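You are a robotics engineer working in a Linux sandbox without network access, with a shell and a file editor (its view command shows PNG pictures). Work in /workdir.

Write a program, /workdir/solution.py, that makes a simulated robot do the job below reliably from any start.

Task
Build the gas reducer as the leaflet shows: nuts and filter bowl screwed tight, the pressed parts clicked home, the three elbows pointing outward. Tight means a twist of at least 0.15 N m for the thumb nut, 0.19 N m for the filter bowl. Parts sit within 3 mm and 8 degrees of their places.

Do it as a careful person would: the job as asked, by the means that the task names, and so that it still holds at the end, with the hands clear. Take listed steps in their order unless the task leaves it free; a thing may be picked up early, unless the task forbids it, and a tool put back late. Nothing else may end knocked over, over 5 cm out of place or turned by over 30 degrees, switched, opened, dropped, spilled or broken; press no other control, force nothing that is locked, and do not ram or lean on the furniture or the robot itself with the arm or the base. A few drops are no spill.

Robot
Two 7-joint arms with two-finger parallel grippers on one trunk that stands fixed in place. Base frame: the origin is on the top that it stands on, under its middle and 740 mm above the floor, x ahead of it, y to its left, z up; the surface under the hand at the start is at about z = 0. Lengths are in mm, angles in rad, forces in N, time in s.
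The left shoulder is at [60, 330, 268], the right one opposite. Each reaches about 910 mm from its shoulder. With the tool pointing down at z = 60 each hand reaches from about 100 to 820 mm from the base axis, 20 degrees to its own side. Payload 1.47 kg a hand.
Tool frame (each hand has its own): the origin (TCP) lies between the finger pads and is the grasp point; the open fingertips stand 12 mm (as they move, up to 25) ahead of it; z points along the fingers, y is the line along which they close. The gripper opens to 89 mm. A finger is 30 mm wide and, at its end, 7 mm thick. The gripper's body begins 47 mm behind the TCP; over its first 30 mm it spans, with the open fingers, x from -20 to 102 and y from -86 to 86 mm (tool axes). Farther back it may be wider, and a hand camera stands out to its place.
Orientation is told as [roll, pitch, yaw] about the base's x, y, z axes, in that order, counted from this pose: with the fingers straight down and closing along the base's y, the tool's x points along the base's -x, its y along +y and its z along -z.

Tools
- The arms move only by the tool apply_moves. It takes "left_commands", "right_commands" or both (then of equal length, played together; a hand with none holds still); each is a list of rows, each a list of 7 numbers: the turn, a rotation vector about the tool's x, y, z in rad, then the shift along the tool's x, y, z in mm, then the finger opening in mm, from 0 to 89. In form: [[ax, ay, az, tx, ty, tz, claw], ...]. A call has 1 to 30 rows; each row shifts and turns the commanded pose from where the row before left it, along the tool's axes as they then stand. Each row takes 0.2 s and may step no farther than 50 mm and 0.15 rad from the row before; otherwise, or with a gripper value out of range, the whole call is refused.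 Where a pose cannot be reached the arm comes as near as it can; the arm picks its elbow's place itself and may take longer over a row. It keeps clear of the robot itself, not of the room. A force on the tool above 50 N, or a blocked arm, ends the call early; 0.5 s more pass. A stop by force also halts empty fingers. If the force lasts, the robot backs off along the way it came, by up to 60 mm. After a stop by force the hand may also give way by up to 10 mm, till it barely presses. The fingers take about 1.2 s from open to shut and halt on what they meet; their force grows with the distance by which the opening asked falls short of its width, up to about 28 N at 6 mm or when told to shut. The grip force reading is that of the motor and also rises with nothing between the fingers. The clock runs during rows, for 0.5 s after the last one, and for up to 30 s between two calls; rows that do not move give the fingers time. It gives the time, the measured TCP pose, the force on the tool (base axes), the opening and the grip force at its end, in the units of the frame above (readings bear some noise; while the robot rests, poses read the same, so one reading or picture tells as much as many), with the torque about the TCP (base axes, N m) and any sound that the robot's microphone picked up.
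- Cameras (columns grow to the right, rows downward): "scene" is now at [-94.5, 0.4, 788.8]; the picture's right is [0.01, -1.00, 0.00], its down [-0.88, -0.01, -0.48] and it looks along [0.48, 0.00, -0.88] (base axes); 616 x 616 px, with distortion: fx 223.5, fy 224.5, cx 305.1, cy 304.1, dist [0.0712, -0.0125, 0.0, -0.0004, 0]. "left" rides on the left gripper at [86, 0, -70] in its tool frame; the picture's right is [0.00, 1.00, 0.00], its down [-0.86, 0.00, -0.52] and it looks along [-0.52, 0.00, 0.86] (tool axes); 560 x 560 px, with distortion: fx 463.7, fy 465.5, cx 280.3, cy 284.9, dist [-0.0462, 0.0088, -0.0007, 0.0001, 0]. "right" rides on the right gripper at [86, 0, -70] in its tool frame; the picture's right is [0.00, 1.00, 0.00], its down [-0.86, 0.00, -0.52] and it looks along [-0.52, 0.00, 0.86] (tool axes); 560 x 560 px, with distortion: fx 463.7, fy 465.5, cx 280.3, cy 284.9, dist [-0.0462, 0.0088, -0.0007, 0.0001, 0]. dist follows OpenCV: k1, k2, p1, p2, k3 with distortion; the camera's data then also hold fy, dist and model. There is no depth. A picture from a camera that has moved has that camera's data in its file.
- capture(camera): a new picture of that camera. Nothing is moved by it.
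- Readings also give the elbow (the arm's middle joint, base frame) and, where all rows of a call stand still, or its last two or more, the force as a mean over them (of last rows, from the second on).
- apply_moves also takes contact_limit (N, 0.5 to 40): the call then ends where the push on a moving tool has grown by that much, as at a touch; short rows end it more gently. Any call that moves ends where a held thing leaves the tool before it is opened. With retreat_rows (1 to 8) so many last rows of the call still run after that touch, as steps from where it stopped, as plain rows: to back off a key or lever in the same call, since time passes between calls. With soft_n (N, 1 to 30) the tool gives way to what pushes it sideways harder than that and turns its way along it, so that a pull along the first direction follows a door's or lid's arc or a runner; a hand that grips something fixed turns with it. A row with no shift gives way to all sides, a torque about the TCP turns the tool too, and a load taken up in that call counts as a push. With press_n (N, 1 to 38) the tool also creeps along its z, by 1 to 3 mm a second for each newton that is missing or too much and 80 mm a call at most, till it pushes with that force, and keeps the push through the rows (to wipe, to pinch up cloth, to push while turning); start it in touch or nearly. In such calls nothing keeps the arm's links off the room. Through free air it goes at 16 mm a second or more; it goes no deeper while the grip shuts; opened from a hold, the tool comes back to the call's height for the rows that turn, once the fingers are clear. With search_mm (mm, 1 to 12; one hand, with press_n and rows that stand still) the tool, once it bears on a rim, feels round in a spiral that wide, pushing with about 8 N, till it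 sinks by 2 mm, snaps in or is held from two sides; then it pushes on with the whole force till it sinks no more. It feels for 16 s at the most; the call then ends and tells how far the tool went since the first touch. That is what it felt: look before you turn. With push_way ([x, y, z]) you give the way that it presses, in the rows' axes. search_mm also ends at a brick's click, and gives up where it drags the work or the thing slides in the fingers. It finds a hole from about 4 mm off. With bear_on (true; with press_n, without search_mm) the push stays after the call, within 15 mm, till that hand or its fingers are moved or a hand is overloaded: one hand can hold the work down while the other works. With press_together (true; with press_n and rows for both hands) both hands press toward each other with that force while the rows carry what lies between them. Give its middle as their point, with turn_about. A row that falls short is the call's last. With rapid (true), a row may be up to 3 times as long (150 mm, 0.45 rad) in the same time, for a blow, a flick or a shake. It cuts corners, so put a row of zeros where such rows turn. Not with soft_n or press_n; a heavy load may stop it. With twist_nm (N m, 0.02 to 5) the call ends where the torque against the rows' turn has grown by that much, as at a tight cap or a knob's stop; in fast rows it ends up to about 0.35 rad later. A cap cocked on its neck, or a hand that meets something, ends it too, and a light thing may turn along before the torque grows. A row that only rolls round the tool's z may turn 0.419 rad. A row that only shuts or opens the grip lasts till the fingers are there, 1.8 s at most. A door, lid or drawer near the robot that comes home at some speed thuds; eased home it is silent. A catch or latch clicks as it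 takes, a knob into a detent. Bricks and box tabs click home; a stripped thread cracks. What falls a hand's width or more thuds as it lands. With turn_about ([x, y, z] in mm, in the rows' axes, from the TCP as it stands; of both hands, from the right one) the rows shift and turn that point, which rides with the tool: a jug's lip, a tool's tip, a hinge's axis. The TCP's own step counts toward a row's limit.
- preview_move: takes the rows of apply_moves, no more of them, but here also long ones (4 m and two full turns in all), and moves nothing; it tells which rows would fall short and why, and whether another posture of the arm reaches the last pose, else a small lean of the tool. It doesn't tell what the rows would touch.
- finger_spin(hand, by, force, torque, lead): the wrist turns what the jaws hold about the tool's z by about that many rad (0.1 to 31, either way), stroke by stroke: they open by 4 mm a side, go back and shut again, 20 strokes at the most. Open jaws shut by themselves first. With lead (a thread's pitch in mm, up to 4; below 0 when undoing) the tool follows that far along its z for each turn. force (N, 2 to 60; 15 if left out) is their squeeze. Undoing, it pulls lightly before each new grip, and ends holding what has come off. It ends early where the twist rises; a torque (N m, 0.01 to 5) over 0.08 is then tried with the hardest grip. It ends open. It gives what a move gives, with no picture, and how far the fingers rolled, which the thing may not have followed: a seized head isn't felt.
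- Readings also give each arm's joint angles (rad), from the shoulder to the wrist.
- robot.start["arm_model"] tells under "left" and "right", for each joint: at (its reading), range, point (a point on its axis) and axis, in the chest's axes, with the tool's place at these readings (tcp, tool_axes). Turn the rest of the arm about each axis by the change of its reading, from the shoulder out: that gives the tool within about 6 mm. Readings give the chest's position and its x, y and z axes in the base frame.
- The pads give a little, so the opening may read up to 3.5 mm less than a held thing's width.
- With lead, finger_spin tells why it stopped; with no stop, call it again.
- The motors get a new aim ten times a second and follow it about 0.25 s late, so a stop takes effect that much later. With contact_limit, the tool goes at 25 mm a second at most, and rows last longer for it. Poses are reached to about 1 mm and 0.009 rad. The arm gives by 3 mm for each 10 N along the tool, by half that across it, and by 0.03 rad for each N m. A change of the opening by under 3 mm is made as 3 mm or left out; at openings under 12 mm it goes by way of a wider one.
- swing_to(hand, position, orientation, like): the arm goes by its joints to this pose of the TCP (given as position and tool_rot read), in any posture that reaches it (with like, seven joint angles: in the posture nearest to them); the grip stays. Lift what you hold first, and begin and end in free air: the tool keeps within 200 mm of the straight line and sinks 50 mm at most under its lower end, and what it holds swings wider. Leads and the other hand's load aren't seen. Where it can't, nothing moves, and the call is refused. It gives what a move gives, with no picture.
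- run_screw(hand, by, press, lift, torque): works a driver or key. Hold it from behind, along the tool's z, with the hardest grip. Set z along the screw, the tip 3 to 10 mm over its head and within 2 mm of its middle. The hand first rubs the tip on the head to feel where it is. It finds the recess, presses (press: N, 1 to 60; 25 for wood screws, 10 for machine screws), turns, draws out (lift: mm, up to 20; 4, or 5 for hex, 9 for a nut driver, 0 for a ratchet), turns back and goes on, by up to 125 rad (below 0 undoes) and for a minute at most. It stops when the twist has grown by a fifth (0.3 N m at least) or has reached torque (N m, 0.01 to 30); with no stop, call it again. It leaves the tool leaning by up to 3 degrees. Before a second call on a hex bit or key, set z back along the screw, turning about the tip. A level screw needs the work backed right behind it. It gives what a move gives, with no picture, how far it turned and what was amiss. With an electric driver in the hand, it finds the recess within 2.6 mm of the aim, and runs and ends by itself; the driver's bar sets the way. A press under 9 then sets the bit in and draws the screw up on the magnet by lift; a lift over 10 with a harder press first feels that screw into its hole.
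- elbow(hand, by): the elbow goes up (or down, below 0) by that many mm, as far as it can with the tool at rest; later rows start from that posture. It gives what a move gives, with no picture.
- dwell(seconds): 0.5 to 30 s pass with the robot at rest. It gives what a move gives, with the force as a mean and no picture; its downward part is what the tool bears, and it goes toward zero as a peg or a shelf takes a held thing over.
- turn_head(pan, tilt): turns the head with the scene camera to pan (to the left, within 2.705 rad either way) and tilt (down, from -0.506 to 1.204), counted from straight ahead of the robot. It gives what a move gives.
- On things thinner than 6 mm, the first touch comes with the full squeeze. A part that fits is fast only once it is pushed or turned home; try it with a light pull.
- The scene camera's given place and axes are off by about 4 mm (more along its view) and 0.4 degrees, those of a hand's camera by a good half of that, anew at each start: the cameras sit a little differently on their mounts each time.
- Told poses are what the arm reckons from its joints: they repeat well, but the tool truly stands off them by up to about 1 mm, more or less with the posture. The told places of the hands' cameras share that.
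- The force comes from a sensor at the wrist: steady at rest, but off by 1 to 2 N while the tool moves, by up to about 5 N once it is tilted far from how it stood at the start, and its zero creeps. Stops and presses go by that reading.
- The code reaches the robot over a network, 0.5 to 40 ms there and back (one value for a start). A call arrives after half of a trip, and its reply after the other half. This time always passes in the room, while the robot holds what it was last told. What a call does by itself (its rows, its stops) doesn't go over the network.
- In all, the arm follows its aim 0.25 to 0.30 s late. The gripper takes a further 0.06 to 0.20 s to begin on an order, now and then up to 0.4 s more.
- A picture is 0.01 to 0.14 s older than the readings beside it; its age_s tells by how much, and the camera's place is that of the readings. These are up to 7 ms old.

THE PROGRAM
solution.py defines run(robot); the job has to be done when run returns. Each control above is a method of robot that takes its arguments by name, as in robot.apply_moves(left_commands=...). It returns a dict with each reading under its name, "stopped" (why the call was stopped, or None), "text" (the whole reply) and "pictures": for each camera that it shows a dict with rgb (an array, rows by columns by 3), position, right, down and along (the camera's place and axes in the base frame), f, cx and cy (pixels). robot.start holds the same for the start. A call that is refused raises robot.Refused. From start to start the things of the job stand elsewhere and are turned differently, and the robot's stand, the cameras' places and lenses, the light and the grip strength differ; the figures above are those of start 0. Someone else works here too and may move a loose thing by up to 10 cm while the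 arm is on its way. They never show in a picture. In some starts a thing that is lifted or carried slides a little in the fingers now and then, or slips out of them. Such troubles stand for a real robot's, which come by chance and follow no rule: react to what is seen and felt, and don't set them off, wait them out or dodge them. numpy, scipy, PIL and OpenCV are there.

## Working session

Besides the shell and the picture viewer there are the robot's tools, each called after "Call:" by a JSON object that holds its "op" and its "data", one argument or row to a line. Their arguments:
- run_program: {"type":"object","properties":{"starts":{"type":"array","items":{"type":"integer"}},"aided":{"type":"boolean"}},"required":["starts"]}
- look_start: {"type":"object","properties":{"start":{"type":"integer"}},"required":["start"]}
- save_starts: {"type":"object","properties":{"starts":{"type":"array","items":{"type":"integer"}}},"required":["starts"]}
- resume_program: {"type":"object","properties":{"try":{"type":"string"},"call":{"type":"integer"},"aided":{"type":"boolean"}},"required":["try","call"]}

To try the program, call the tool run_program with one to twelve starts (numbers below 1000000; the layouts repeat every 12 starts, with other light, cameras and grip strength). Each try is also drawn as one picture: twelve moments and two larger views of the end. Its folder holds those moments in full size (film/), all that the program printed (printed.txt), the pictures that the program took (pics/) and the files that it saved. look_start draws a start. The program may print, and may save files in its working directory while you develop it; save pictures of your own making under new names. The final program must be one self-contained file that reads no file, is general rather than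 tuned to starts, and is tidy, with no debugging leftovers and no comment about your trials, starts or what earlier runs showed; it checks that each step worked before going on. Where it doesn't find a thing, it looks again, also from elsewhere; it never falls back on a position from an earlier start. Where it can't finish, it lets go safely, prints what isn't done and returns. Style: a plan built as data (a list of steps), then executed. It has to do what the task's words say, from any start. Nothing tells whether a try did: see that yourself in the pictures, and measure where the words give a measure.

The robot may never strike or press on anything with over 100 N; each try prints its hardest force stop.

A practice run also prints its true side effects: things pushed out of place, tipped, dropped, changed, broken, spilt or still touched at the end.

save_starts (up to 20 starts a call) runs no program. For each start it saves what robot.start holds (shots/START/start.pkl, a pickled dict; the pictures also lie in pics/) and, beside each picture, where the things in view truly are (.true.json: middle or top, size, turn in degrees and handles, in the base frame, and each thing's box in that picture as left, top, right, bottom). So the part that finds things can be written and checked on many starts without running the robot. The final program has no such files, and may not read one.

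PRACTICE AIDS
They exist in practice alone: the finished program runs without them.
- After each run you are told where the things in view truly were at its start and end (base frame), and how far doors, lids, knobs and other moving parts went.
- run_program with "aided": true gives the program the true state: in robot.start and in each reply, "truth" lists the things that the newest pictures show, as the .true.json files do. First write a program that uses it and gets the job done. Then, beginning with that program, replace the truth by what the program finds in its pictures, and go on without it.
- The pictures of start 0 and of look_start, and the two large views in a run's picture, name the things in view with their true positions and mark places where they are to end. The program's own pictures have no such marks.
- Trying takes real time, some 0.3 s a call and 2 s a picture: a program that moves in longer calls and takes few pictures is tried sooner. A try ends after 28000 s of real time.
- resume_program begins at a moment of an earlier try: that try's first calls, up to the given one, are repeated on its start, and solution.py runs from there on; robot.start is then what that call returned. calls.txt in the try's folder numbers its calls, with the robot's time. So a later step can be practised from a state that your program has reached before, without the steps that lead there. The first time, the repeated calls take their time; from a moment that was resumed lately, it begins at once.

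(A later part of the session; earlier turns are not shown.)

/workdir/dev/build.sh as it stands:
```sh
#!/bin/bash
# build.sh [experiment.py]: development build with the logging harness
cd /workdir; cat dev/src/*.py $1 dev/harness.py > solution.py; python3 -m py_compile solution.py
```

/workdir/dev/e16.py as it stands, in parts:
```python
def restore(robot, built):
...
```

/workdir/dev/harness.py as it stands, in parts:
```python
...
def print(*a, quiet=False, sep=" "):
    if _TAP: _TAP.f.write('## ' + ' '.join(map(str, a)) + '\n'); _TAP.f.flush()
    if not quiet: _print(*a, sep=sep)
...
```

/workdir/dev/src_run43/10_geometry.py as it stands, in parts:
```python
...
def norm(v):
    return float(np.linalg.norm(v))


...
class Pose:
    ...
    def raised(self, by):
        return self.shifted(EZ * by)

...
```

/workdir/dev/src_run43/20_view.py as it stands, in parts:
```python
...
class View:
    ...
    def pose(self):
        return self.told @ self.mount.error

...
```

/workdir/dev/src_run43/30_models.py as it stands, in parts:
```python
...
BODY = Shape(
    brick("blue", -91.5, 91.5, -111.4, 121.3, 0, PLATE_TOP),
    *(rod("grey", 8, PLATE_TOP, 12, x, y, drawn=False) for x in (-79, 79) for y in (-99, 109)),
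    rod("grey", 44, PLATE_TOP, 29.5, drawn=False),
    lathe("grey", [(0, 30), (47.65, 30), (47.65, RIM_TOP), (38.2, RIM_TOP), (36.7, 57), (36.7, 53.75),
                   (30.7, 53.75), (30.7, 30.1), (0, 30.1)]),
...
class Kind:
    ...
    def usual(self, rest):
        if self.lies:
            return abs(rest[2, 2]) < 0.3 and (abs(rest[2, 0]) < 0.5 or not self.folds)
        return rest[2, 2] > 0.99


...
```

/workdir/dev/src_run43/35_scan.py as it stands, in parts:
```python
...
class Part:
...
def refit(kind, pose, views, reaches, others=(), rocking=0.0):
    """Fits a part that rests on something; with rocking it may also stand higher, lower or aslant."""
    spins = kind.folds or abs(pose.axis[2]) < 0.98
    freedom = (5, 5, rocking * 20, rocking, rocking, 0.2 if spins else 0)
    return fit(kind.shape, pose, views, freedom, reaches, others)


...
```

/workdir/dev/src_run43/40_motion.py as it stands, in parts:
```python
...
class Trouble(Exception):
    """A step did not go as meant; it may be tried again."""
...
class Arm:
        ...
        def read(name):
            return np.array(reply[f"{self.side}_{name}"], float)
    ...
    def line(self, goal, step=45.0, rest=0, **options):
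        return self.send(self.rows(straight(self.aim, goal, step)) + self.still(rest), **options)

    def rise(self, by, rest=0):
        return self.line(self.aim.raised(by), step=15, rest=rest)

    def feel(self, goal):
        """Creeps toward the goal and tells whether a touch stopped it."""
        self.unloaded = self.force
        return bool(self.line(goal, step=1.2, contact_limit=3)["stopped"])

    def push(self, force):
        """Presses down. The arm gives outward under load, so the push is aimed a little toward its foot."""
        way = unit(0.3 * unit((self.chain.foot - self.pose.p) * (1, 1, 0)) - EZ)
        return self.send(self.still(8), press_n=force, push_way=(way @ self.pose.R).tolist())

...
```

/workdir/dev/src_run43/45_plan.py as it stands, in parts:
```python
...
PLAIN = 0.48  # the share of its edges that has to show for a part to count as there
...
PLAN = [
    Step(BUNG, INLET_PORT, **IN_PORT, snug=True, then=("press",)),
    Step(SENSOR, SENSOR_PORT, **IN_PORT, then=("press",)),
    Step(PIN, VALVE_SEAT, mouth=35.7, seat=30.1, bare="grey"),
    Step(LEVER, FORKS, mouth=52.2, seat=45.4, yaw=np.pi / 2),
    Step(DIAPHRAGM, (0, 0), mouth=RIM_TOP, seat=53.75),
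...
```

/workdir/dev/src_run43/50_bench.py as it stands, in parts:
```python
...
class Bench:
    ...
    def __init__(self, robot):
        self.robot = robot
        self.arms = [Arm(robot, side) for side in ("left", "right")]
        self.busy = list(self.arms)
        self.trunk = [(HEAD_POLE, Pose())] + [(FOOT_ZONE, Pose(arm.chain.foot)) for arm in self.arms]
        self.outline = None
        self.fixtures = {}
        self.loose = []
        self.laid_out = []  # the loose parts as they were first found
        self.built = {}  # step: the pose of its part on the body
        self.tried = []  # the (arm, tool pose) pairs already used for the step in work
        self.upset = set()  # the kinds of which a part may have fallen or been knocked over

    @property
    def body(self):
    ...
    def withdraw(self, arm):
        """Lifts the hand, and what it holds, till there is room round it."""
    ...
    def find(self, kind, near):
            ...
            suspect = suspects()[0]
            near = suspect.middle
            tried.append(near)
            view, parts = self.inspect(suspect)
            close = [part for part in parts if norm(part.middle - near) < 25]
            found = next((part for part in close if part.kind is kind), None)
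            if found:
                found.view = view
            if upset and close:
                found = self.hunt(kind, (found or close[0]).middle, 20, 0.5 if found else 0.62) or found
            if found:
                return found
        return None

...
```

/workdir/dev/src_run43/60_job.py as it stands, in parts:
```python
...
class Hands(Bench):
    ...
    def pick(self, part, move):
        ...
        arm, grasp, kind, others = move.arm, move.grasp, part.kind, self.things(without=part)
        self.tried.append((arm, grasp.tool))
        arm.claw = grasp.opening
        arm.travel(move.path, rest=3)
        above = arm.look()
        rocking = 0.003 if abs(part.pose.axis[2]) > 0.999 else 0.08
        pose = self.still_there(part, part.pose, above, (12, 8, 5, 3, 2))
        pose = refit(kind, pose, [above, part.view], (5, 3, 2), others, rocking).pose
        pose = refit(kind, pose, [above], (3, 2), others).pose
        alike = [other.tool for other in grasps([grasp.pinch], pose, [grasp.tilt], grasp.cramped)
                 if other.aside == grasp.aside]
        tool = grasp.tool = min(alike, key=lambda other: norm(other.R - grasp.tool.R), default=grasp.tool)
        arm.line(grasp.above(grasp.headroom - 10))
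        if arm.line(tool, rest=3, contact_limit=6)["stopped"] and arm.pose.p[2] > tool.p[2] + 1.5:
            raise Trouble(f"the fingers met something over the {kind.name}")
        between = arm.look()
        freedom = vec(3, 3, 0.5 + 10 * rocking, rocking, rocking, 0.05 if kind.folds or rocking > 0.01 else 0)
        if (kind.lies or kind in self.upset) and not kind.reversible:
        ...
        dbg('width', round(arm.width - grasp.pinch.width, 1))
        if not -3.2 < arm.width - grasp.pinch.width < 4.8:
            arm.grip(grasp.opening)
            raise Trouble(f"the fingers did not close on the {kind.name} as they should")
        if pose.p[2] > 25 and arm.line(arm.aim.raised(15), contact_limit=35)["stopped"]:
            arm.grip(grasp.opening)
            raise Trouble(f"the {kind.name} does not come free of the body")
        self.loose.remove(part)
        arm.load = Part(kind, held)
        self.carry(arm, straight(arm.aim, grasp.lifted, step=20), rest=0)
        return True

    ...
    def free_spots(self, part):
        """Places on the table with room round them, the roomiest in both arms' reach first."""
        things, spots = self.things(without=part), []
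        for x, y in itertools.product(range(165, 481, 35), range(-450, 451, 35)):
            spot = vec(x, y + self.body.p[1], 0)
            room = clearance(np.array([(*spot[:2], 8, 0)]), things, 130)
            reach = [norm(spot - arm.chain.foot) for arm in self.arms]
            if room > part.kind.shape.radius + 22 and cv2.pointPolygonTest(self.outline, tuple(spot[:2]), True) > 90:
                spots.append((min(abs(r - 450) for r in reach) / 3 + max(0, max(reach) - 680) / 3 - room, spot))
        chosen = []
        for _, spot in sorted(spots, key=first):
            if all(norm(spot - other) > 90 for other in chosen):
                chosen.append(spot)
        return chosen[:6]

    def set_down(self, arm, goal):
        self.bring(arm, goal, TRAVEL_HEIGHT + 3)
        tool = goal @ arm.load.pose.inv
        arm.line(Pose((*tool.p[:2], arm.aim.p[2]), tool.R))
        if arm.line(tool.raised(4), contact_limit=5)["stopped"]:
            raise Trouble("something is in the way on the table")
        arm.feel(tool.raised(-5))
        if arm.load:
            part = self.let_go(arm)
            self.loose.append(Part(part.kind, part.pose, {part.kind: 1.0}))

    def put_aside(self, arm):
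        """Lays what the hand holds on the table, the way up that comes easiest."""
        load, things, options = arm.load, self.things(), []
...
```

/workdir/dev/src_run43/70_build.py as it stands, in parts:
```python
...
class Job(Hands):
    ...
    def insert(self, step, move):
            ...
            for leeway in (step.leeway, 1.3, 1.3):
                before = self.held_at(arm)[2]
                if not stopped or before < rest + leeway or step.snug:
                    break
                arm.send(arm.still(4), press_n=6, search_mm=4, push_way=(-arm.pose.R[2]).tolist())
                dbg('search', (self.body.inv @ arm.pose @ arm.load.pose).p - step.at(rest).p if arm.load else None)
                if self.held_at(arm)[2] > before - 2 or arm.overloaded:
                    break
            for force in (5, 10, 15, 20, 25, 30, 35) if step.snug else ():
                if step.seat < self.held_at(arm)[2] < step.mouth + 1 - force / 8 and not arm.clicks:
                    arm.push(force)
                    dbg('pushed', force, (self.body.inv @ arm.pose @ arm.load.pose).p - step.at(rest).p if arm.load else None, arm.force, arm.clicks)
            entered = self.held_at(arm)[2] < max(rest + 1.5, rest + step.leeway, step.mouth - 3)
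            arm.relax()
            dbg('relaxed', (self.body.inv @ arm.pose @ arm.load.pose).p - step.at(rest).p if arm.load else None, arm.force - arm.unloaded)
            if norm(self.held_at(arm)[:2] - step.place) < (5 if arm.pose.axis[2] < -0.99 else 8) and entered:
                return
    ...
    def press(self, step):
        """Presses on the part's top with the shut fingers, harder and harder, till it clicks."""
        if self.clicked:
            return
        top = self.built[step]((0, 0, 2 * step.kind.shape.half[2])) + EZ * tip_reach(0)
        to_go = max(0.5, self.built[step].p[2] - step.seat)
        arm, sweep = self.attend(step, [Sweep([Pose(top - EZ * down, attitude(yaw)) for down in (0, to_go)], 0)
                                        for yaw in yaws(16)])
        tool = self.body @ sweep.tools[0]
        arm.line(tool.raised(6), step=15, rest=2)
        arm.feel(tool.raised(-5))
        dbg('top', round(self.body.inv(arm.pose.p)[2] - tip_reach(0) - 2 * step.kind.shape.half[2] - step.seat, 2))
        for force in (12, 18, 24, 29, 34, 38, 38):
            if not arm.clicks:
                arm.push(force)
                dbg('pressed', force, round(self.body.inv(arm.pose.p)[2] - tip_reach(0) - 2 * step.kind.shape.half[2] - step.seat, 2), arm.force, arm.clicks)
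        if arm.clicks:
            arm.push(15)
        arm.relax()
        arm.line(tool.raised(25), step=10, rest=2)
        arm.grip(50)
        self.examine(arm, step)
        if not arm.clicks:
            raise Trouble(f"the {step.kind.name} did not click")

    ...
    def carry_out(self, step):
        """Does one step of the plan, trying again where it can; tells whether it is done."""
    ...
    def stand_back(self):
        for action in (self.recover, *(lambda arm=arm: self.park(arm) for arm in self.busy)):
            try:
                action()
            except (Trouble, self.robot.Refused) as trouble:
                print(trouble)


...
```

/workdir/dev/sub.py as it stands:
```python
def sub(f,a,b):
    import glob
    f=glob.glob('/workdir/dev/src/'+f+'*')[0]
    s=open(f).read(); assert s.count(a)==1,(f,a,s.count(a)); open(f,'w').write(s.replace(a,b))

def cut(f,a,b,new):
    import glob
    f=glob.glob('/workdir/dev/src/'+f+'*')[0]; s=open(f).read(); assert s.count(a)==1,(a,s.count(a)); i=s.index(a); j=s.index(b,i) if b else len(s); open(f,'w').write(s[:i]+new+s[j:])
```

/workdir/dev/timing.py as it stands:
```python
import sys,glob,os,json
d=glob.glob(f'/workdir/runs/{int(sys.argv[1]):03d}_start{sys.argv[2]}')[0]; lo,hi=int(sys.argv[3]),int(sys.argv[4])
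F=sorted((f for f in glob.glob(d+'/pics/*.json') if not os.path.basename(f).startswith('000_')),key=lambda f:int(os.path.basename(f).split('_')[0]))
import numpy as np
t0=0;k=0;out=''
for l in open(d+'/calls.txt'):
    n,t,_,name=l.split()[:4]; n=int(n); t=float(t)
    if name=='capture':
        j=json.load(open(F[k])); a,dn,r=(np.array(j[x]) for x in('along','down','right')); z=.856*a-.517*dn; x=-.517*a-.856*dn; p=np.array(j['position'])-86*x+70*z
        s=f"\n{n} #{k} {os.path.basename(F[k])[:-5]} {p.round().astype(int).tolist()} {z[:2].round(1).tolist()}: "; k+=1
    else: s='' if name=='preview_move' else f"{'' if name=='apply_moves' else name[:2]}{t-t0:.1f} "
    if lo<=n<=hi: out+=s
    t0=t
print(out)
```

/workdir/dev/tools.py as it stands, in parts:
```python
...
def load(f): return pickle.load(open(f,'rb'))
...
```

```bash
cd /workdir; python3 dev/timing.py 43 118 1 700 | awk 'NF>9' | cut -c1-170; ls runs/043_start118/ runs/043_start118/film; cat runs/043_start118/pics/815_left.json
```

```text
17 #3 021_left [337, -67, 154] [0.1, 0.1]: 5.6 6.0 
40 #10 050_right [118, 119, 313] [-0.4, 0.4]: 6.6 3.4 
44 #11 056_right [188, -507, 310] [-0.5, -0.2]: 6.6 2.2 
48 #12 061_right [311, 320, 313] [0.2, 0.5]: 6.6 0.9 3.5 
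57 #14 073_left [57, 482, 310] [0.5, -0.2]: 6.7 1.8 
64 #16 082_left [59, -151, 311] [-0.4, -0.4]: 6.5 2.9 
75 #19 096_right [488, -113, 309] [0.4, -0.4]: 6.6 2.7 
79 #20 101_right [99, -207, 311] [-0.4, -0.4]: 6.6 2.2 2.9 
88 #22 111_left [660, 152, 308] [0.5, 0.2]: 3.8 3.2 
96 #24 121_right [492, -417, 115] [0.0, 0.0]: 6.5 1.0 
101 #25 126_right [494, -417, 88] [-0.7, 0.6]: 1.1 3.2 
104 #26 130_right [494, -417, 26] [-0.7, 0.6]: 2.6 1.3 6.5 2.6 
110 #27 137_right [426, -16, 95] [-0.2, -0.4]: 1.1 1.3 1.9 2.1 2.2 2.1 2.2 2.2 2.1 1.4 1.3 1.4 1.4 1.3 1.4 1.3 2.8 
131 #29 160_right [417, -31, 129] [0.0, 0.0]: 2.1 1.6 1.9 2.1 2.2 2.1 2.2 1.2 2.1 1.4 1.3 1.4 1.6 1.9 
153 #32 184_right [484, -253, 89] [-0.0, 0.9]: 1.0 3.2 
156 #33 187_right [483, -252, 25] [-0.0, 0.9]: 2.4 1.4 6.5 0.8 
162 #34 194_right [435, -63, 112] [-0.5, -0.1]: 1.1 1.3 5.8 1.4 1.4 2.7 
172 #36 204_right [415, -69, 137] [-0.0, 0.0]: 2.0 1.5 1.8 2.2 2.2 2.1 1.4 1.4 1.3 1.4 1.5 2.0 
188 #38 222_right [269, 17, 310] [0.5, 0.2]: 4.9 3.3 
193 #39 227_left [314, 268, 114] [0.0, -0.0]: 3.8 7.4 0.9 
200 #40 235_right [293, 255, 90] [-0.0, -0.0]: 1.9 3.1 
203 #41 238_right [293, 255, 33] [-0.0, -0.0]: 2.1 1.4 3.6 
208 #42 243_right [346, -40, 102] [0.0, 0.0]: 1.0 1.3 5.4 1.4 2.8 
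214 #43 250_right [346, -40, 115] [-0.0, 0.0]: 4.6 2.9 
223 #45 260_left [229, 371, 92] [-0.6, 0.1]: 1.0 3.2 
226 #46 263_left [228, 370, 30] [-0.6, 0.1]: 2.2 1.3 4.8 
231 #47 268_left [344, -41, 106] [0.0, 0.6]: 0.9 1.3 4.0 1.5 2.8 
244 #50 282_left [137, -4, 89] [-0.0, -0.0]: 1.0 3.1 
247 #51 285_left [137, -4, 33] [-0.0, 0.0]: 2.1 2.5 
251 #52 289_left [156, 4, 116] [0.0, -0.0]: 5.5 5.4 
259 #54 298_right [110, -57, 159] [-0.2, 0.0]: 6.6 1.0 6.2 
268 #56 308_left [124, -58, 157] [0.0, -0.0]: 5.0 5.4 
277 #58 317_right [128, -45, 93] [-0.3, -0.1]: 1.0 3.1 
280 #59 321_right [112, -54, 38] [-0.3, -0.1]: 3.2 1.3 3.1 
285 #60 326_right [351, -47, 113] [-0.3, -0.1]: 1.1 1.4 2.3 1.6 2.7 
298 #63 339_right [465, -49, 90] [-0.0, 0.0]: 1.2 2.8 
301 #64 343_right [466, -49, 38] [-0.0, 0.0]: 2.0 1.3 1.9 
306 #65 348_right [345, -52, 130] [-0.0, -0.0]: 1.0 1.3 4.8 1.3 2.8 
312 #66 354_right [344, -52, 148] [0.0, 0.0]: 3.8 3.2 
321 #68 364_left [397, 267, 89] [-0.0, 0.0]: 1.0 3.2 
324 #69 367_left [397, 268, 31] [-0.0, 0.0]: 2.0 1.3 2.9 
329 #70 372_left [343, -50, 134] [0.0, 0.0]: 1.0 1.3 2.6 1.5 2.8 
338 #72 381_left [156, 117, 131] [0.0, 0.0]: 4.5 6.0 
344 #73 388_right [147, 138, 89] [-0.0, -0.0]: 1.2 2.6 
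347 #74 391_right [147, 136, 46] [0.0, 0.0]: 2.2 1.3 2.9 
352 #75 396_right [345, -50, 159] [-0.0, 0.0]: 2.4 1.4 6.6 1.8 1.3 2.8 
362 #77 406_right [211, -108, 113] [-0.0, 0.0]: 4.2 6.6 0.7 
369 #78 414_left [199, -122, 91] [-0.0, -0.0]: 1.1 3.2 
372 #79 417_left [198, -120, 29] [-0.0, -0.0]: 2.0 1.3 3.4 
377 #80 422_left [384, -13, 116] [-0.0, 0.0]: 0.9 1.3 1.5 6.9 1.3 1.4 2.8 
388 #82 434_left [384, -11, 146] [0.0, 0.0]: 1.7 0.8 2.1 fi62.3 4.7 fi64.3 1.7 fi23.7 4.7 fi12.5 1.9 
400 #83 449_left [384, -12, 145] [-0.0, 0.0]: 4.9 sw3.5 7.0 
406 #84 455_left [165, -185, 110] [-0.0, 0.0]: 6.5 4.9 
412 #85 461_right [146, -194, 94] [-0.2, -0.4]: 1.0 3.1 
415 #86 464_right [147, -195, 35] [-0.2, -0.4]: 2.7 1.4 1.6 
420 #87 469_right [165, -114, 100] [-0.2, -0.4]: 0.8 3.0 1.9 1.6 2.7 1.8 
428 #88 478_right [174, -97, 112] [-0.0, 0.0]: 4.6 7.4 0.7 
435 #89 485_left [166, -115, 90] [0.0, 0.0]: 1.1 3.2 
438 #90 488_left [165, -113, 28] [0.0, 0.0]: 2.0 1.3 1.9 
443 #91 493_left [307, -89, 118] [0.0, 0.0]: 0.9 1.4 1.5 6.3 1.6 2.7 
453 #93 503_left [307, -89, 145] [-0.0, 0.0]: 1.9 0.8 2.2 fi63.0 5.5 fi64.2 2.3 fi21.4 2.5 fi12.8 2.0 
465 #94 518_left [306, -89, 145] [0.0, 0.0]: 4.7 sw4.0 3.1 
475 #96 529_right [442, -249, 90] [0.0, 0.0]: 1.2 3.1 
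478 #97 532_right [441, -249, 30] [0.0, -0.0]: 2.1 1.4 3.3 
483 #98 537_right [305, -13, 118] [-0.0, 0.0]: 1.0 1.3 1.5 6.3 1.6 2.8 
493 #100 547_right [306, -13, 147] [-0.0, -0.0]: 1.7 0.8 2.2 fi62.7 5.1 fi63.2 4.9 fi14.8 1.6 fi12.4 1.9 
512 #103 568_right [418, -312, 90] [0.0, 0.0]: 1.1 3.2 
515 #104 571_right [418, -313, 31] [-0.0, 0.0]: 2.0 1.3 2.3 
520 #105 576_right [382, -88, 118] [0.0, 0.0]: 1.1 1.3 1.6 17.2 1.3 1.4 1.3 1.4 1.6 2.7 
534 #107 591_right [382, -89, 146] [0.0, -0.0]: 2.0 0.7 2.2 fi60.6 3.2 fi61.6 2.9 fi25.7 1.2 fi14.6 2.0 
553 #110 612_right [233, -465, 94] [-0.3, 0.1]: 1.2 3.2 
556 #111 615_right [233, -466, 32] [-0.3, 0.1]: 2.5 1.4 5.7 
561 #112 620_right [163, 60, 96] [-0.3, -0.1]: 0.8 3.0 1.7 1.6 2.7 1.6 
573 #114 632_right [166, 57, 89] [-0.0, -0.0]: 1.1 3.2 
576 #115 635_right [165, 57, 29] [-0.0, -0.0]: 2.1 1.4 2.5 
581 #116 640_right [345, -52, 156] [0.0, 0.0]: 1.0 1.3 2.9 1.5 2.8 
590 #118 649_right [345, -51, 188] [-0.0, -0.0]: 2.1 1.6 2.0 2.1 2.2 2.2 1.3 1.4 1.4 1.5 2.0 
609 #121 669_right [368, 129, 90] [-0.0, 0.0]: 1.2 3.0 
612 #122 672_right [369, 129, 36] [-0.0, 0.0]: 2.1 1.3 1.9 
617 #123 677_right [344, 37, 128] [0.0, 0.0]: 1.2 1.3 6.6 2.0 1.3 2.8 
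624 #124 684_right [345, 37, 126] [0.0, 0.0]: 5.1 3.4 
633 #126 693_left [349, 243, 90] [0.0, 0.0]: 1.2 3.3 
636 #127 696_left [349, 243, 26] [0.0, 0.0]: 1.9 1.4 2.4 
641 #128 701_left [345, 36, 117] [0.0, 0.0]: 0.9 1.4 3.8 1.4 3.0 
654 #131 715_left [534, 181, 85] [-0.0, -0.0]: 1.4 2.8 
657 #132 718_left [534, 180, 34] [-0.0, 0.0]: 2.6 1.4 3.6 
662 #133 723_left [481, 234, 100] [0.0, 0.0]: 0.8 3.1 1.8 1.3 2.8 3.6 
674 #135 735_left [466, 226, 89] [0.6, 0.6]: 1.2 3.0 
677 #136 738_left [465, 225, 32] [0.6, 0.6]: 2.6 1.4 4.8 
682 #137 743_left [358, 39, 135] [-0.6, -0.0]: 1.0 1.4 6.5 1.8 1.3 1.4 1.4 1.3 3.0 
695 #139 756_left [345, 38, 131] [-0.0, 0.0]: 1.9 0.7 2.2 fi76.0 4.0 
runs/043_start118/:
calls.txt
film
film.png
pics
printed.txt
solution.py

runs/043_start118/film:
00_0s.png
01_53s.png
02_120s.png
03_196s.png
04_316s.png
05_488s.png
06_674s.png
07_939s.png
08_1181s.png
09_1497s.png
10_1933s.png
11_2334s.png
{"position": [227.3, -170.3, 126.3], "right": [-0.9608, 0.2771, -0.011], "down": [0.1046, 0.3986, 0.9111], "along": [0.2568, 0.8743, -0.412], "f": 463.7, "cx": 280.3, "cy": 284.9, "fy": 465.5, "dist": [-0.0462, 0.0088, -0.0007, 0.0001, 0], "model": "radial", "age_s": 0.094}
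```

```bash
cd /workdir; sed -n 131,142p runs/043_start118/calls.txt; cat > solution.py <<'EOF'
def run(robot):
    print(robot.start.get("text"))
EOF
python3 - <<'EOF'
import glob,re,collections
c=collections.Counter()
for f in glob.glob('/workdir/runs/0[234]*/log.txt'):
    part=None
    for l in open(f):
        if l.startswith('## ====='): part=l[9:].strip()
        if 'heard: snap' in l and 'press_n' in l:
            c[part,int(re.search(r"'press_n':(\d+)",l).group(1)),'limit' in l]+=1
for k in sorted(c,key=str): print(k,c[k],end='; ')
EOF
```

```text
131 285.2 s capture
132 287.3 s apply_moves
133 288.9 s apply_moves
134 290.8 s apply_moves
135 292.9 s apply_moves
136 295.1 s apply_moves
137 297.2 s apply_moves
138 299.4 s apply_moves
139 300.6 s apply_moves
140 302.7 s apply_moves
141 304.1 s apply_moves
142 305.4 s apply_moves
('adjuster cap', 12, False) 4; ('adjuster cap', 18, False) 26; ('adjuster cap', 24, False) 19; ('adjuster cap', 29, False) 1; ('adjuster cap', 6, False) 3; ('gas elbow', 18, False) 15; ('gas elbow', 24, False) 22; ('gas elbow', 29, False) 12; ('gas elbow', 34, False) 1; ('inlet bung', 12, False) 4; ('inlet bung', 18, False) 8; ('inlet bung', 20, False) 19; ('inlet bung', 24, False) 3; ('inlet bung', 25, False) 21; ('inlet bung', 29, False) 6; ('inlet bung', 30, False) 8; ('inlet bung', 34, False) 1; ('inlet bung', 34, True) 1; ('inlet bung', 35, False) 1; ('temperature sensor', 12, False) 7; ('temperature sensor', 18, False) 26; ('temperature sensor', 24, False) 36; ('temperature sensor', 29, False) 1; ('water elbow', 12, False) 4; ('water elbow', 18, False) 22; ('water elbow', 24, False) 53; ('water elbow', 29, False) 16; 
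```

Call:
{"op": "resume_program", "data": {
  "try": "043_start118",
  "call": 139,
  "aided": true
}}

```text
start 118: the program ran to its end; ended at 301 s after 0 calls; force stops 1, the hardest at 71 N; side effects: red bung is still touched; picture: runs/044_start118/film.png
truly, at the start (base frame, mm): valve pin middle [294.0, 261.0, 7.0], turned -162.0 degrees; valve lever middle [236.0, 369.0, 4.0], turned -12.0 degrees; diaphragm middle [137.0, -4.0, 11.0], turned 91.0 degrees; main spring middle [467.0, -47.0, 15.0], turned 76.0 degrees; spring seat middle [397.0, 267.0, 7.0], turned 27.0 degrees; reducer cover middle [149.0, 137.0, 27.0], turned -139.0 degrees; filter element middle [369.0, 130.0, 13.0], turned 31.0 degrees; ring magnet middle [349.0, 244.0, 5.0], turned -78.0 degrees; thumb nut middle [197.0, -120.0, 7.0], turned 34.0 degrees; thumb nut middle [442.0, -248.0, 7.0], turned 167.0 degrees; thumb nut middle [420.0, -313.0, 7.0], turned -122.0 degrees; thumb nut middle [146.0, -194.0, 7.0], turned -107.0 degrees; adjuster cap middle [234.0, -465.0, 7.0], turned 46.0 degrees; filter bowl middle [533.0, 179.0, 19.0], turned 126.0 degrees; water elbow middle [206.0, -400.0, 9.0], turned -173.0 degrees; water elbow middle [356.0, -537.0, 9.0], turned -90.0 degrees
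truly, at the end (base frame, mm): valve pin middle [294.0, 261.0, 7.0], turned -162.0 degrees; valve lever middle [236.0, 369.0, 4.0], turned -12.0 degrees; diaphragm middle [137.0, -4.0, 11.0], turned 91.0 degrees; main spring middle [467.0, -47.0, 15.0], turned 76.0 degrees; spring seat middle [397.0, 267.0, 7.0], turned 27.0 degrees; reducer cover middle [149.0, 137.0, 27.0], turned -139.0 degrees; filter element middle [369.0, 130.0, 13.0], turned 31.0 degrees; ring magnet middle [349.0, 244.0, 5.0], turned -78.0 degrees; thumb nut middle [197.0, -120.0, 7.0], turned 34.0 degrees; thumb nut middle [442.0, -248.0, 7.0], turned 167.0 degrees; thumb nut middle [420.0, -313.0, 7.0], turned -122.0 degrees; thumb nut middle [146.0, -194.0, 7.0], turned -107.0 degrees; filter bowl middle [533.0, 179.0, 19.0], turned 126.0 degrees; water elbow middle [356.0, -537.0, 9.0], turned -90.0 degrees; gas elbow middle [391.0, -221.0, 8.0], turned 9.0 degrees; temperature sensor middle [483.0, -232.0, 8.0], turned 1.0 degrees
time: 300.6
left_position: [374.9, 623.5, 330.7]
left_tool_rot: [0.002, 0.002, -2.393]
left_wrist_force: [0.7, 0.3, -0.3]
left_mean force: [0.43, 0.2, -0.35]
left_moment: [-0.03, 0.1, 0.01]
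left_grip_width: 88.7
left_grip_force: 0.0
left_joint angles: [-0.106, -0.202, -0.579, 1.925, -0.11, 1.388, 0.094]
left_elbow: [40.9, 357.0, 564.0]
right_position: [417.2, -31.9, 79.7]
right_tool_rot: [0.012, -0.003, -1.967]
right_wrist_force: [-0.6, -0.8, 1.8]
right_mean force: [-3.99, -7.11, 33.44]
right_moment: [0.01, 0.07, 0.0]
right_grip_width: 0.0
right_grip_force: 21.7
right_joint angles: [0.222, 0.239, 0.482, 2.246, -0.192, 0.691, -0.335]
right_elbow: [165.9, -281.2, 542.0]
right joints allow a turn about the tool's z of: [3.491, -3.316]
chest position: [0.1, 0.1, 268.1]
chest axes: [[1.0, 0.0, 0.0], [0.0, 1.0, 0.0], [0.0, 0.0, 1.0]]
head pan, tilt: [-0.12, 1.127]
heard: snap
stops so far: 1, the hardest at 71 N
stopped in row 4 (right hand): the force on the tool passed its limit at 71 N (the readings are from after the stop); the commanded pose is now the measured one
```

```bash
cd /workdir; cat > dev/e18.py <<'EOF'


def run(robot):
    arm = Arm(robot, "right"); arm.claw = 0.0
    for force in FORCES:
        r = arm.push(force)
        print(force, arm.pose.p, arm.force, r.get("right_mean force"), arm.clicks, r["stopped"])
        if arm.clicks: break
EOF
(echo; echo "FORCES=(30,31,32,33,34,35,36,37,38)"; cat dev/e18.py) > /tmp/e.py; dev/build.sh /tmp/e.py
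```

```text
(no output)
```

Call:
{"op": "resume_program", "data": {
  "try": "043_start118",
  "call": 138,
  "aided": true
}}

```text
start 118: the program ran to its end; ended at 302 s after 1 calls; force stops 0; side effects: red bung is still touched; picture: runs/045_start118/film.png
truly, at the start (base frame, mm): valve pin middle [294.0, 261.0, 7.0], turned -162.0 degrees; valve lever middle [236.0, 369.0, 4.0], turned -12.0 degrees; diaphragm middle [137.0, -4.0, 11.0], turned 91.0 degrees; main spring middle [467.0, -47.0, 15.0], turned 76.0 degrees; spring seat middle [397.0, 267.0, 7.0], turned 27.0 degrees; reducer cover middle [149.0, 137.0, 27.0], turned -139.0 degrees; filter element middle [369.0, 130.0, 13.0], turned 31.0 degrees; ring magnet middle [349.0, 244.0, 5.0], turned -78.0 degrees; thumb nut middle [197.0, -120.0, 7.0], turned 34.0 degrees; thumb nut middle [442.0, -248.0, 7.0], turned 167.0 degrees; thumb nut middle [420.0, -313.0, 7.0], turned -122.0 degrees; thumb nut middle [146.0, -194.0, 7.0], turned -107.0 degrees; adjuster cap middle [234.0, -465.0, 7.0], turned 46.0 degrees; filter bowl middle [533.0, 179.0, 19.0], turned 126.0 degrees; water elbow middle [206.0, -400.0, 9.0], turned -173.0 degrees; water elbow middle [356.0, -537.0, 9.0], turned -90.0 degrees
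truly, at the end (base frame, mm): valve pin middle [294.0, 261.0, 7.0], turned -162.0 degrees; valve lever middle [236.0, 369.0, 4.0], turned -12.0 degrees; diaphragm middle [137.0, -4.0, 11.0], turned 91.0 degrees; main spring middle [467.0, -47.0, 15.0], turned 76.0 degrees; spring seat middle [397.0, 267.0, 7.0], turned 27.0 degrees; reducer cover middle [149.0, 137.0, 27.0], turned -139.0 degrees; filter element middle [369.0, 130.0, 13.0], turned 31.0 degrees; ring magnet middle [349.0, 244.0, 5.0], turned -78.0 degrees; thumb nut middle [197.0, -120.0, 7.0], turned 34.0 degrees; thumb nut middle [442.0, -248.0, 7.0], turned 167.0 degrees; thumb nut middle [420.0, -313.0, 7.0], turned -122.0 degrees; thumb nut middle [146.0, -194.0, 7.0], turned -107.0 degrees; filter bowl middle [533.0, 179.0, 19.0], turned 126.0 degrees; water elbow middle [356.0, -537.0, 9.0], turned -90.0 degrees; gas elbow middle [391.0, -221.0, 8.0], turned 9.0 degrees; temperature sensor middle [483.0, -232.0, 8.0], turned 1.0 degrees
30 [417.2 -32.1  79.5] [-5.4 -7.3 34.3] [-4.53, -7.39, 32.27] 1 None
real 3s, in calls 3s, pictures 0
```

```bash
cd /workdir; (echo; echo "FORCES=(38,38)"; cat dev/e18.py) > /tmp/e.py; dev/build.sh /tmp/e.py
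```

```text
(no output)
```

Call:
{"op": "resume_program", "data": {
  "try": "043_start118",
  "call": 138,
  "aided": true
}}

```text
start 118: the program ran to its end; ended at 300 s after 1 calls; force stops 1, the hardest at 70 N; side effects: none; picture: runs/046_start118/film.png
truly, at the start (base frame, mm): valve pin middle [294.0, 261.0, 7.0], turned -162.0 degrees; valve lever middle [236.0, 369.0, 4.0], turned -12.0 degrees; diaphragm middle [137.0, -4.0, 11.0], turned 91.0 degrees; main spring middle [467.0, -47.0, 15.0], turned 76.0 degrees; spring seat middle [397.0, 267.0, 7.0], turned 27.0 degrees; reducer cover middle [149.0, 137.0, 27.0], turned -139.0 degrees; filter element middle [369.0, 130.0, 13.0], turned 31.0 degrees; ring magnet middle [349.0, 244.0, 5.0], turned -78.0 degrees; thumb nut middle [197.0, -120.0, 7.0], turned 34.0 degrees; thumb nut middle [442.0, -248.0, 7.0], turned 167.0 degrees; thumb nut middle [420.0, -313.0, 7.0], turned -122.0 degrees; thumb nut middle [146.0, -194.0, 7.0], turned -107.0 degrees; adjuster cap middle [234.0, -465.0, 7.0], turned 46.0 degrees; filter bowl middle [533.0, 179.0, 19.0], turned 126.0 degrees; water elbow middle [206.0, -400.0, 9.0], turned -173.0 degrees; water elbow middle [356.0, -537.0, 9.0], turned -90.0 degrees
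truly, at the end (base frame, mm): valve pin middle [294.0, 261.0, 7.0], turned -162.0 degrees; valve lever middle [236.0, 369.0, 4.0], turned -12.0 degrees; diaphragm middle [137.0, -4.0, 11.0], turned 91.0 degrees; main spring middle [467.0, -47.0, 15.0], turned 76.0 degrees; spring seat middle [397.0, 267.0, 7.0], turned 27.0 degrees; reducer cover middle [149.0, 137.0, 27.0], turned -139.0 degrees; filter element middle [369.0, 130.0, 13.0], turned 31.0 degrees; ring magnet middle [349.0, 244.0, 5.0], turned -78.0 degrees; thumb nut middle [197.0, -120.0, 7.0], turned 34.0 degrees; thumb nut middle [442.0, -248.0, 7.0], turned 167.0 degrees; thumb nut middle [420.0, -313.0, 7.0], turned -122.0 degrees; thumb nut middle [146.0, -194.0, 7.0], turned -107.0 degrees; filter bowl middle [533.0, 179.0, 19.0], turned 126.0 degrees; water elbow middle [356.0, -537.0, 9.0], turned -90.0 degrees; gas elbow middle [391.0, -221.0, 8.0], turned 9.0 degrees; temperature sensor middle [483.0, -232.0, 8.0], turned 1.0 degrees
38 [416.6 -32.2  80.4] [-0.3 -0.6  0. ] [-4.08, -7.09, 33.58] 1 stopped in row 3 (right hand): the force on the tool passed its limit at 70 N (the readings are from after the stop); the commanded pose is now the measured one
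real 2s, in calls 2s, pictures 0
```

```bash
cd /workdir; python3 - <<'EOF'
import glob,re,collections,numpy as np
out=collections.defaultdict(list)
for f in sorted(glob.glob('/workdir/runs/0[234]*/log.txt')):
    n=int(f.split('/')[3][:3])
    if n in (31,34) or n<23: continue
    part=None; last=[]; upset=set()
    for l in open(f):
        if l.startswith('## ====='): part=l[9:].strip()
        elif part and l.startswith('## '+part+':'): upset.add(part)
        elif l.startswith('## move'): last=[]
        elif l.startswith('## there'): last.append(float(l.split(']')[1].split()[0]))
        elif l.startswith('## between') and last and part not in upset: out[part].append((max(last),last,f.split('/')[3][1:].replace('_start','/')))
for k,v in out.items(): print(k,len(v),np.median([a[0] for a in v]),[a[1:] for a in sorted(v)[:5]])
EOF
```

```text
inlet bung 53 0.84 [([0.68, 0.7], '23/24'), ([0.72, 0.73], '23/24'), ([0.75, 0.76], '30/57'), ([0.65, 0.77], '23/27'), ([0.77, 0.71], '37/88')]
temperature sensor 49 0.86 [([0.72, 0.72], '37/89'), ([0.73, 0.67], '28/41'), ([0.74, 0.71], '23/29'), ([0.74, 0.72], '23/29'), ([0.74, 0.76], '28/41')]
valve pin 49 0.83 [([0.7, 0.65], '23/33'), ([0.72, 0.65], '28/45'), ([0.73, 0.63], '23/24'), ([0.73, 0.63], '28/36'), ([0.75, 0.66], '23/30')]
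valve lever 43 0.77 [([0.45, 0.57], '28/42'), ([0.58, 0.57], '28/36'), ([0.59, 0.55], '23/25'), ([0.59, 0.57], '23/34'), ([0.61, 0.56], '30/54')]
diaphragm 39 0.79 [([0.65, 0.56], '28/41'), ([0.65, 0.67], '37/86'), ([0.69, 0.56], '37/84'), ([0.7, 0.67], '37/89'), ([0.72, 0.63], '28/45')]
main spring 41 0.78 [([0.56, 0.53], '28/45'), ([0.59, 0.49], '28/41'), ([0.6, 0.49], '23/34'), ([0.62, 0.57], '28/39'), ([0.62, 0.58], '23/27')]
spring seat 42 0.89 [([0.72, 0.63], '28/41'), ([0.74, 0.52], '28/45'), ([0.76, 0.71], '37/89'), ([0.77, 0.73], '30/54'), ([0.81, 0.66], '30/69')]
cover 44 0.66 [([0.53, 0.41], '37/85'), ([0.57, 0.46], '23/30'), ([0.57, 0.49], '30/57'), ([0.6, 0.53], '37/95'), ([0.62, 0.51], '28/47')]
thumb nut 160 0.88 [([0.75, 0.79], '28/41'), ([0.79, 0.73], '28/37'), ([0.8, 0.76], '30/56'), ([0.8, 0.8], '37/87'), ([0.79, 0.81], '23/24')]
adjuster cap 45 0.85 [([0.7, 0.72], '37/87'), ([0.72, 0.66], '28/41'), ([0.75, 0.53], '28/45'), ([0.72, 0.76], '28/37'), ([0.77, 0.75], '23/34')]
filter element 36 0.73 [([0.6, 0.51], '28/45'), ([0.6, 0.59], '37/90'), ([0.63, 0.64], '30/54'), ([0.66, 0.68], '28/36'), ([0.66, 0.68], '37/92')]
ring magnet 35 0.82 [([0.72, 0.6], '37/91'), ([0.73, 0.51], '28/45'), ([0.73, 0.54], '28/41'), ([0.76, 0.63], '37/95'), ([0.79, 0.66], '30/50')]
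gas elbow 42 0.81 [([0.71, 0.65], '30/52'), ([0.7, 0.72], '37/88'), ([0.73, 0.58], '28/37'), ([0.74, 0.67], '30/57'), ([0.74, 0.7], '37/93')]
filter bowl 57 0.84 [([0.59, 0.52], '30/48'), ([0.64, 0.48], '28/45'), ([0.68, 0.61], '28/36'), ([0.69, 0.62], '37/84'), ([0.65, 0.71], '28/47')]
water elbow 74 0.79 [([0.66, 0.55], '37/95'), ([0.69, 0.61], '37/88'), ([0.69, 0.69], '28/47'), ([0.71, 0.58, 0.72], '28/45'), ([0.71, 0.7], '30/52')]
None 9 0.83 [([0.78, 0.71], '40/70'), ([0.8, 0.67], '39/94'), ([0.82, 0.71], '40/94'), ([0.82, 0.77], '40/70'), ([0.83, 0.69], '39/82')]
```

```bash
cd /workdir; cat > /tmp/e3.py <<'EOF'
exec(open('/workdir/dev/sub.py').read())
sub('70', 'for force in (12, 18, 24, 29, 34, 38, 38):', 'for force in (12, 17, 21, *range(24, 39, 2), 38):')
sub('70', 'for force in (5, 10, 15, 20, 25, 30, 35) if', 'for force in (5, 10, 15, 20, 24, 27, 30, 33, 35) if')
sub('50', '''            if upset and close:
''', '''            if upset and close or found and not kind.usual(found.pose.R):
''')
sub('50', '''        self.upset = set()  # the kinds of which a part may have fallen or been knocked over
''', '''        self.upset = set()  # the kinds of which a part may have fallen or been knocked over
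        self.blocked = []  # where the part in the hand could not be set down
''')
sub('60', '''        pose = refit(kind, pose, [above], (3, 2), others).pose
''', '''        seen = refit(kind, pose, [above], (3, 2), others)
        if seen.score < PLAIN and kind not in self.upset:
            raise Trouble(f"the {kind.name} does not lie as it seemed to")
        pose = seen.pose
''')
sub('60', '''        arm.load = Part(kind, held)
''', '''        arm.load, self.blocked = Part(kind, held), []
''')
sub('60', '''            if all(norm(spot - other) > 90 for other in chosen):''', '''            if all(norm(spot - other) > 90 for other in chosen + self.blocked):''')
sub('60', '''    def set_down(self, arm, goal):
''', '''    def set_down(self, arm, goal):
        """A part that touches early at a second place too hangs lower than was thought, and is let go there."""
''')
sub('60', '''        if arm.line(tool.raised(4), contact_limit=5)["stopped"]:
            raise Trouble("something is in the way on the table")
        arm.feel(tool.raised(-5))
''', '''        if arm.line(tool.raised(4), contact_limit=5)["stopped"]:
            self.blocked.append(goal.p)
            if len(self.blocked) < 2:
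                raise Trouble("something is in the way on the table")
            arm.rise(6, rest=2)
        arm.feel(tool.raised(-5))
''')
EOF
python3 /tmp/e3.py; cat dev/e16.py; echo ------; cat dev/e17.py
```

```text
def restore(robot, built):
    job = Job(robot)
    job.outline = np.array([[-75.0, -490.0], [750.0, -490.0], [750.0, 705.0], [-75.0, 705.0]], np.float32)
    job.fixtures = {BODY:Pose([343.9324232204027, 100.56392704294787, 0.1788140677221352],[[0.9999983665044846, 0.0018074812206836056, 0.0], [-0.0018074812206836026, 0.9999983665044846, 0.0], [0.0, 0.0, 1.0]]),BLOCK:Pose([257.6442848578476, -155.67888829864322, 0.0],[[0.9984889948621961, 0.054952043993664476, 0.0], [-0.05495204399366447, 0.9984889948621958, 0.0], [0.0, 0.0, 1.0]]),LEAFLET:Pose([517.9526994551431, 81.33439596772607, 0.0],[[0.9998483705118938, -0.017413672349933695, 0.0], [0.017413672349933698, 0.9998483705118936, 0.0], [0.0, 0.0, 1.0]])}
    job.arms[0].mount.error = Pose([-1.1018962965818184, 2.6118190379747057, 0.12543119855396354],[[0.9999693955469794, 0.002589691149484257, 0.007382511033423845], [-0.0025898158452958586, 0.999996646394449, 7.330936134905256e-06], [-0.007382467290533436, -2.6450055828092084e-05, 0.9999727488672371]])
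    job.arms[1].mount.error = Pose([-1.467697780389923, -2.1716282545686965, 0.9332212143612797],[[0.9999758931507782, -0.006879935740322056, -0.0009378707334063925], [0.006880347158774312, 0.9999762350137269, 0.00043615449818622335], [0.0009348477300008733, -0.00044259686011138, 0.9999994650837275]])
    KN = {k.name: k for k in KINDS}
    job.loose = [Part(KN["gas elbow"],Pose([177.30579433697375, -305.5854628502496, 9.07568727768701],[[0.901721461066653, 0.11562890844290062, 0.41656735611918105], [0.41318415893230215, 0.05298313874744175, -0.9091048552372138], [-0.12718984809813777, 0.9918783910040448, 2.83276944882399e-16]]),{KN["gas elbow"]:1.},True),Part(KN["thumb nut"],Pose([27.69350066438811, -135.21121190581982, 0.0],[[1.0, 0.0, 0.0], [0.0, 1.0, 0.0], [0.0, 0.0, 1.0]]),{KN["thumb nut"]:1.},True),Part(KN["water elbow"],Pose([440.1385656382153, -73.71340899359197, 9.118136499591975],[[0.981154813615658, 0.08209662726171833, 0.17491533812411572], [0.1743062217363903, 0.01458480630855517, -0.9845834776639948], [-0.08338208910076302, 0.9965176502286311, 6.123233995736766e-17]]),{KN["water elbow"]:1.},True),Part(KN["water elbow"],Pose([308.3224830680187, -32.185886703569444, 9.118136499591975],[[0.16386118002469027, 0.013710833430637278, 0.9863881217490169], [0.9829531732987633, 0.08224710225561081, -0.16443379601665412], [-0.08338208910076302, 0.9965176502286311, 6.123233995736766e-17]]),{KN["water elbow"]:1.},True),Part(KN["inlet bung"],Pose([312.8300184056965, -236.52370851941743, 8.799999999993048],[[1.2169777448632493e-06, -0.9680525275248969, 0.25074749041850497], [-3.1522474936186746e-07, 0.2507474904183068, 0.9680525275256617], [-0.9999999999992099, -1.257140196677639e-06, 6.123233995736766e-17]]),{KN["inlet bung"]:1.},True),Part(KN["temperature sensor"],Pose([381.69736082575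, -65.4752106927646, 9.280155417133278],[[-0.014929710600554619, -0.9363771236016789, 0.35067789513573633], [-0.039825755516757363, 0.3509955589378033, 0.9355298107508168], [-0.9990950970447725, 1.177215894407417e-06, -0.042532188513066255]]),{KN["temperature sensor"]:1.},True),Part(KN["thumb nut"],Pose([473.8581250110525, 97.33146686131008, 0.0],[[1.0, 0.0, 0.0], [0.0, 1.0, 0.0], [0.0, 0.0, 1.0]]),{KN["thumb nut"]:1.},True),Part(KN["thumb nut"],Pose([512.3915002030401, -315.09315451535684, 0.0],[[1.0, 0.0, 0.0], [0.0, 1.0, 0.0], [0.0, 0.0, 1.0]]),{KN["thumb nut"]:1.},True),Part(KN["thumb nut"],Pose([360.12436670890764, -109.69282526254075, 0.0],[[1.0, 0.0, 0.0], [0.0, 1.0, 0.0], [0.0, 0.0, 1.0]]),{KN["thumb nut"]:1.},True),Part(KN["valve lever"],Pose([386.82830528456714, 246.4660339261395, 0.0],[[-0.022581116935877946, -0.999745014070052, 0.0], [0.9997450140700519, -0.022581116935877946, 0.0], [0.0, 0.0, 1.0]]),{KN["valve lever"]:1.},True),Part(KN["diaphragm"],Pose([182.75468253811746, 464.99544951643213, 0.0],[[1.0, 0.0, 0.0], [0.0, 1.0, 0.0], [0.0, 0.0, 1.0]]),{KN["diaphragm"]:1.},True),Part(KN["filter element"],Pose([270.5241575579125, 302.8050156770602, 0.0],[[1.0, 0.0, 0.0], [0.0, 1.0, 0.0], [0.0, 0.0, 1.0]]),{KN["filter element"]:1.},True),Part(KN["filter bowl"],Pose([450.2526944727691, 14.644021853134609, 18.77999999991492],[[-1.6956824734429694e-06, 0.5633048329129497, 0.8262491544407403], [-2.4872078630498614e-06, 0.8262491544369969, -0.5633048329155017], [-0.9999999999954692, -3.0102395261438457e-06, -1.6081226496766364e-16]]),{KN["filter bowl"]:1.},True),Part(KN["adjuster cap"],Pose([147.62198803396942, 7.018653265679691, 0.0],[[1.0, 0.0, 0.0], [0.0, 1.0, 0.0], [0.0, 0.0, 1.0]]),{KN["adjuster cap"]:1.},True),Part(KN["valve pin"],Pose([345.27122340923836, 345.82281697320127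, 0.0],[[1.0, 0.0, 0.0], [0.0, 1.0, 0.0], [0.0, 0.0, 1.0]]),{KN["valve pin"]:1.},True),Part(KN["ring magnet"],Pose([210.0666559415361, 159.0729574569582, 0.0],[[1.0, 0.0, 0.0], [0.0, 1.0, 0.0], [0.0, 0.0, 1.0]]),{KN["ring magnet"]:1.},True),Part(KN["main spring"],Pose([145.7705345134345, 107.77746427114606, 0.0],[[1.0, 0.0, 0.0], [0.0, 1.0, 0.0], [0.0, 0.0, 1.0]]),{KN["main spring"]:1.},True),Part(KN["spring seat"],Pose([190.45632172764115, 256.37764430303514, 0.0],[[1.0, 0.0, 0.0], [0.0, 1.0, 0.0], [0.0, 0.0, 1.0]]),{KN["spring seat"]:1.},True),Part(KN["cover"],Pose([451.32603953813083, 484.71608585871974, 0.0],[[0.04085073263335683, -0.9991652604265812, 0.0], [0.9991652604265813, 0.04085073263335683, 0.0], [0.0, 0.0, 0.9999999999999998]]),{KN["cover"]:1.},False)]
    job.loose = [p for p in job.loose if any(s.kind is p.kind for s in PLAN[built:])]
    job.built = {s: s.at(s.seat) for s in PLAN[:built]}
    return job
def run(robot):
    job = restore(robot, 0)
    rng = np.random.default_rng(int(robot.start['pictures']['scene']['rgb'].sum()))
    Arm.look = lambda s: 'view'
    for a in job.arms: job.park(a)
    spots = [vec(28,-134,0)] + [vec(rng.uniform(0,220), rng.uniform(-520,520), 0) for _ in range(40)]
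    for p in spots:
        if clearance(np.array([(*p[:2],8,10)]), job.trunk) < 0: continue
        try:
            n = sum(bool(job.watch(p + 52 * EZ, 200, (0.2, 0, 0.4), [yaw])) for yaw in yaws(4)[rng.permutation(4)])
            for a in job.busy: job.park(a)
        except Trouble as t: print(p.round(), t)
------

def run(robot):
    job = Job(robot); job.prepare()
    for s in PLAN[:16]: job.carry_out(s)
    step = PLAN[16]
    job.last_seen, job.tried = job.body(step.at(0).p), []
    move = job.fetch(step)
    arm, wanted, rest = move.arm, job.body.inv @ move.goal, step.seat + step.proud
    job.sight_body(arm, job.bring(arm, job.body @ wanted, move.rise))
    tool = job.body @ wanted @ arm.load.pose.inv
    print('room', room_to_open(tool, arm.width, 0, job.things()), arm.side, tool.p, tool.axis)
    arm.line(tool.raised(move.rise - 2))
    rng = np.random.default_rng(1)
    for i in range(40):
        mode = 'search'
        off = vec(*rng.uniform(-0.7, 0.7, 2), 0)
        arm.line(tool.shifted(off).raised(11), step=10, rest=2)
        arm.feel(tool.shifted(off).raised(-3.5))
        if not arm.load: print('lost'); break
        a = job.held_at(arm) - step.at(rest).p
        if mode == 'search':
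            r = arm.send(arm.still(4), press_n=6, search_mm=4, push_way=(-arm.pose.R[2]).tolist())
        else:
            r = arm.push(5)
        if not arm.load: print('lost'); break
        dbg('TRIAL', i, mode, off, a, job.held_at(arm) - step.at(rest).p, arm.force, r[arm.side + '_moment'], r[arm.side + '_grip_force'], arm.clicks, str(r['stopped'])[28:90])
        if 'passed its limit' in str(r['stopped']):
            print('STOP', i, mode, r['stopped'][:100])
            r = arm.note(robot.dwell(seconds=1)); 
            r = arm.send(arm.still(3)); print('again', str(r['stopped'])[:100])
            c = arm.claw; arm.grip(arm.width + 3.2); arm.grip(arm.claw); arm.grip(c)
        arm.relax()
        if arm.clicks: print('clicked', i); break
        arm.line(arm.aim.raised(10), step=3, rest=1)
    if arm.load:
        arm.feel(tool.raised(-3.5)); job.let_go(arm)
```

```bash
cd /workdir; cat > /tmp/e4.py <<'EOF'
exec(open('/workdir/dev/sub.py').read())
sub('60', '''            self.loose.append(Part(part.kind, part.pose, {part.kind: 1.0}))
''', '''            self.loose.append(Part(part.kind, part.pose, {part.kind: 1.0}))
        else:
            self.withdraw(arm)
''')
import pickle,re
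bp,bR,M=pickle.load(open('/tmp/c117.pkl','rb'))
s=open('/workdir/dev/e16.py').read().split('def run(robot)')[0]
s=s.replace("    KN = {", f"    job.fixtures[BODY]=Pose({bp.tolist()},{bR.tolist()})\n"+''.join(f"    job.arms[{i}].mount.error=Pose({M[h][0].tolist()},{M[h][1].tolist()})\n" for i,h in enumerate(('left','right')))+"    KN = {")
open('/workdir/dev/r117.py','w').write('\n\n'+s)
EOF
python3 /tmp/e4.py; (cat dev/r117.py; cat <<'EOF'
def run(robot):
    job = restore(robot, 15)
    for s in PLAN[15:]: print(job.carry_out(s))
    job.stand_back()
EOF
) > /tmp/e.py; dev/build.sh /tmp/e.py; sed -n 771p runs/043_start117/calls.txt; sed -n 770p runs/043_start117/calls.txt
```

```text
771 2089.1 s capture
770 2089.1 s apply_moves
```

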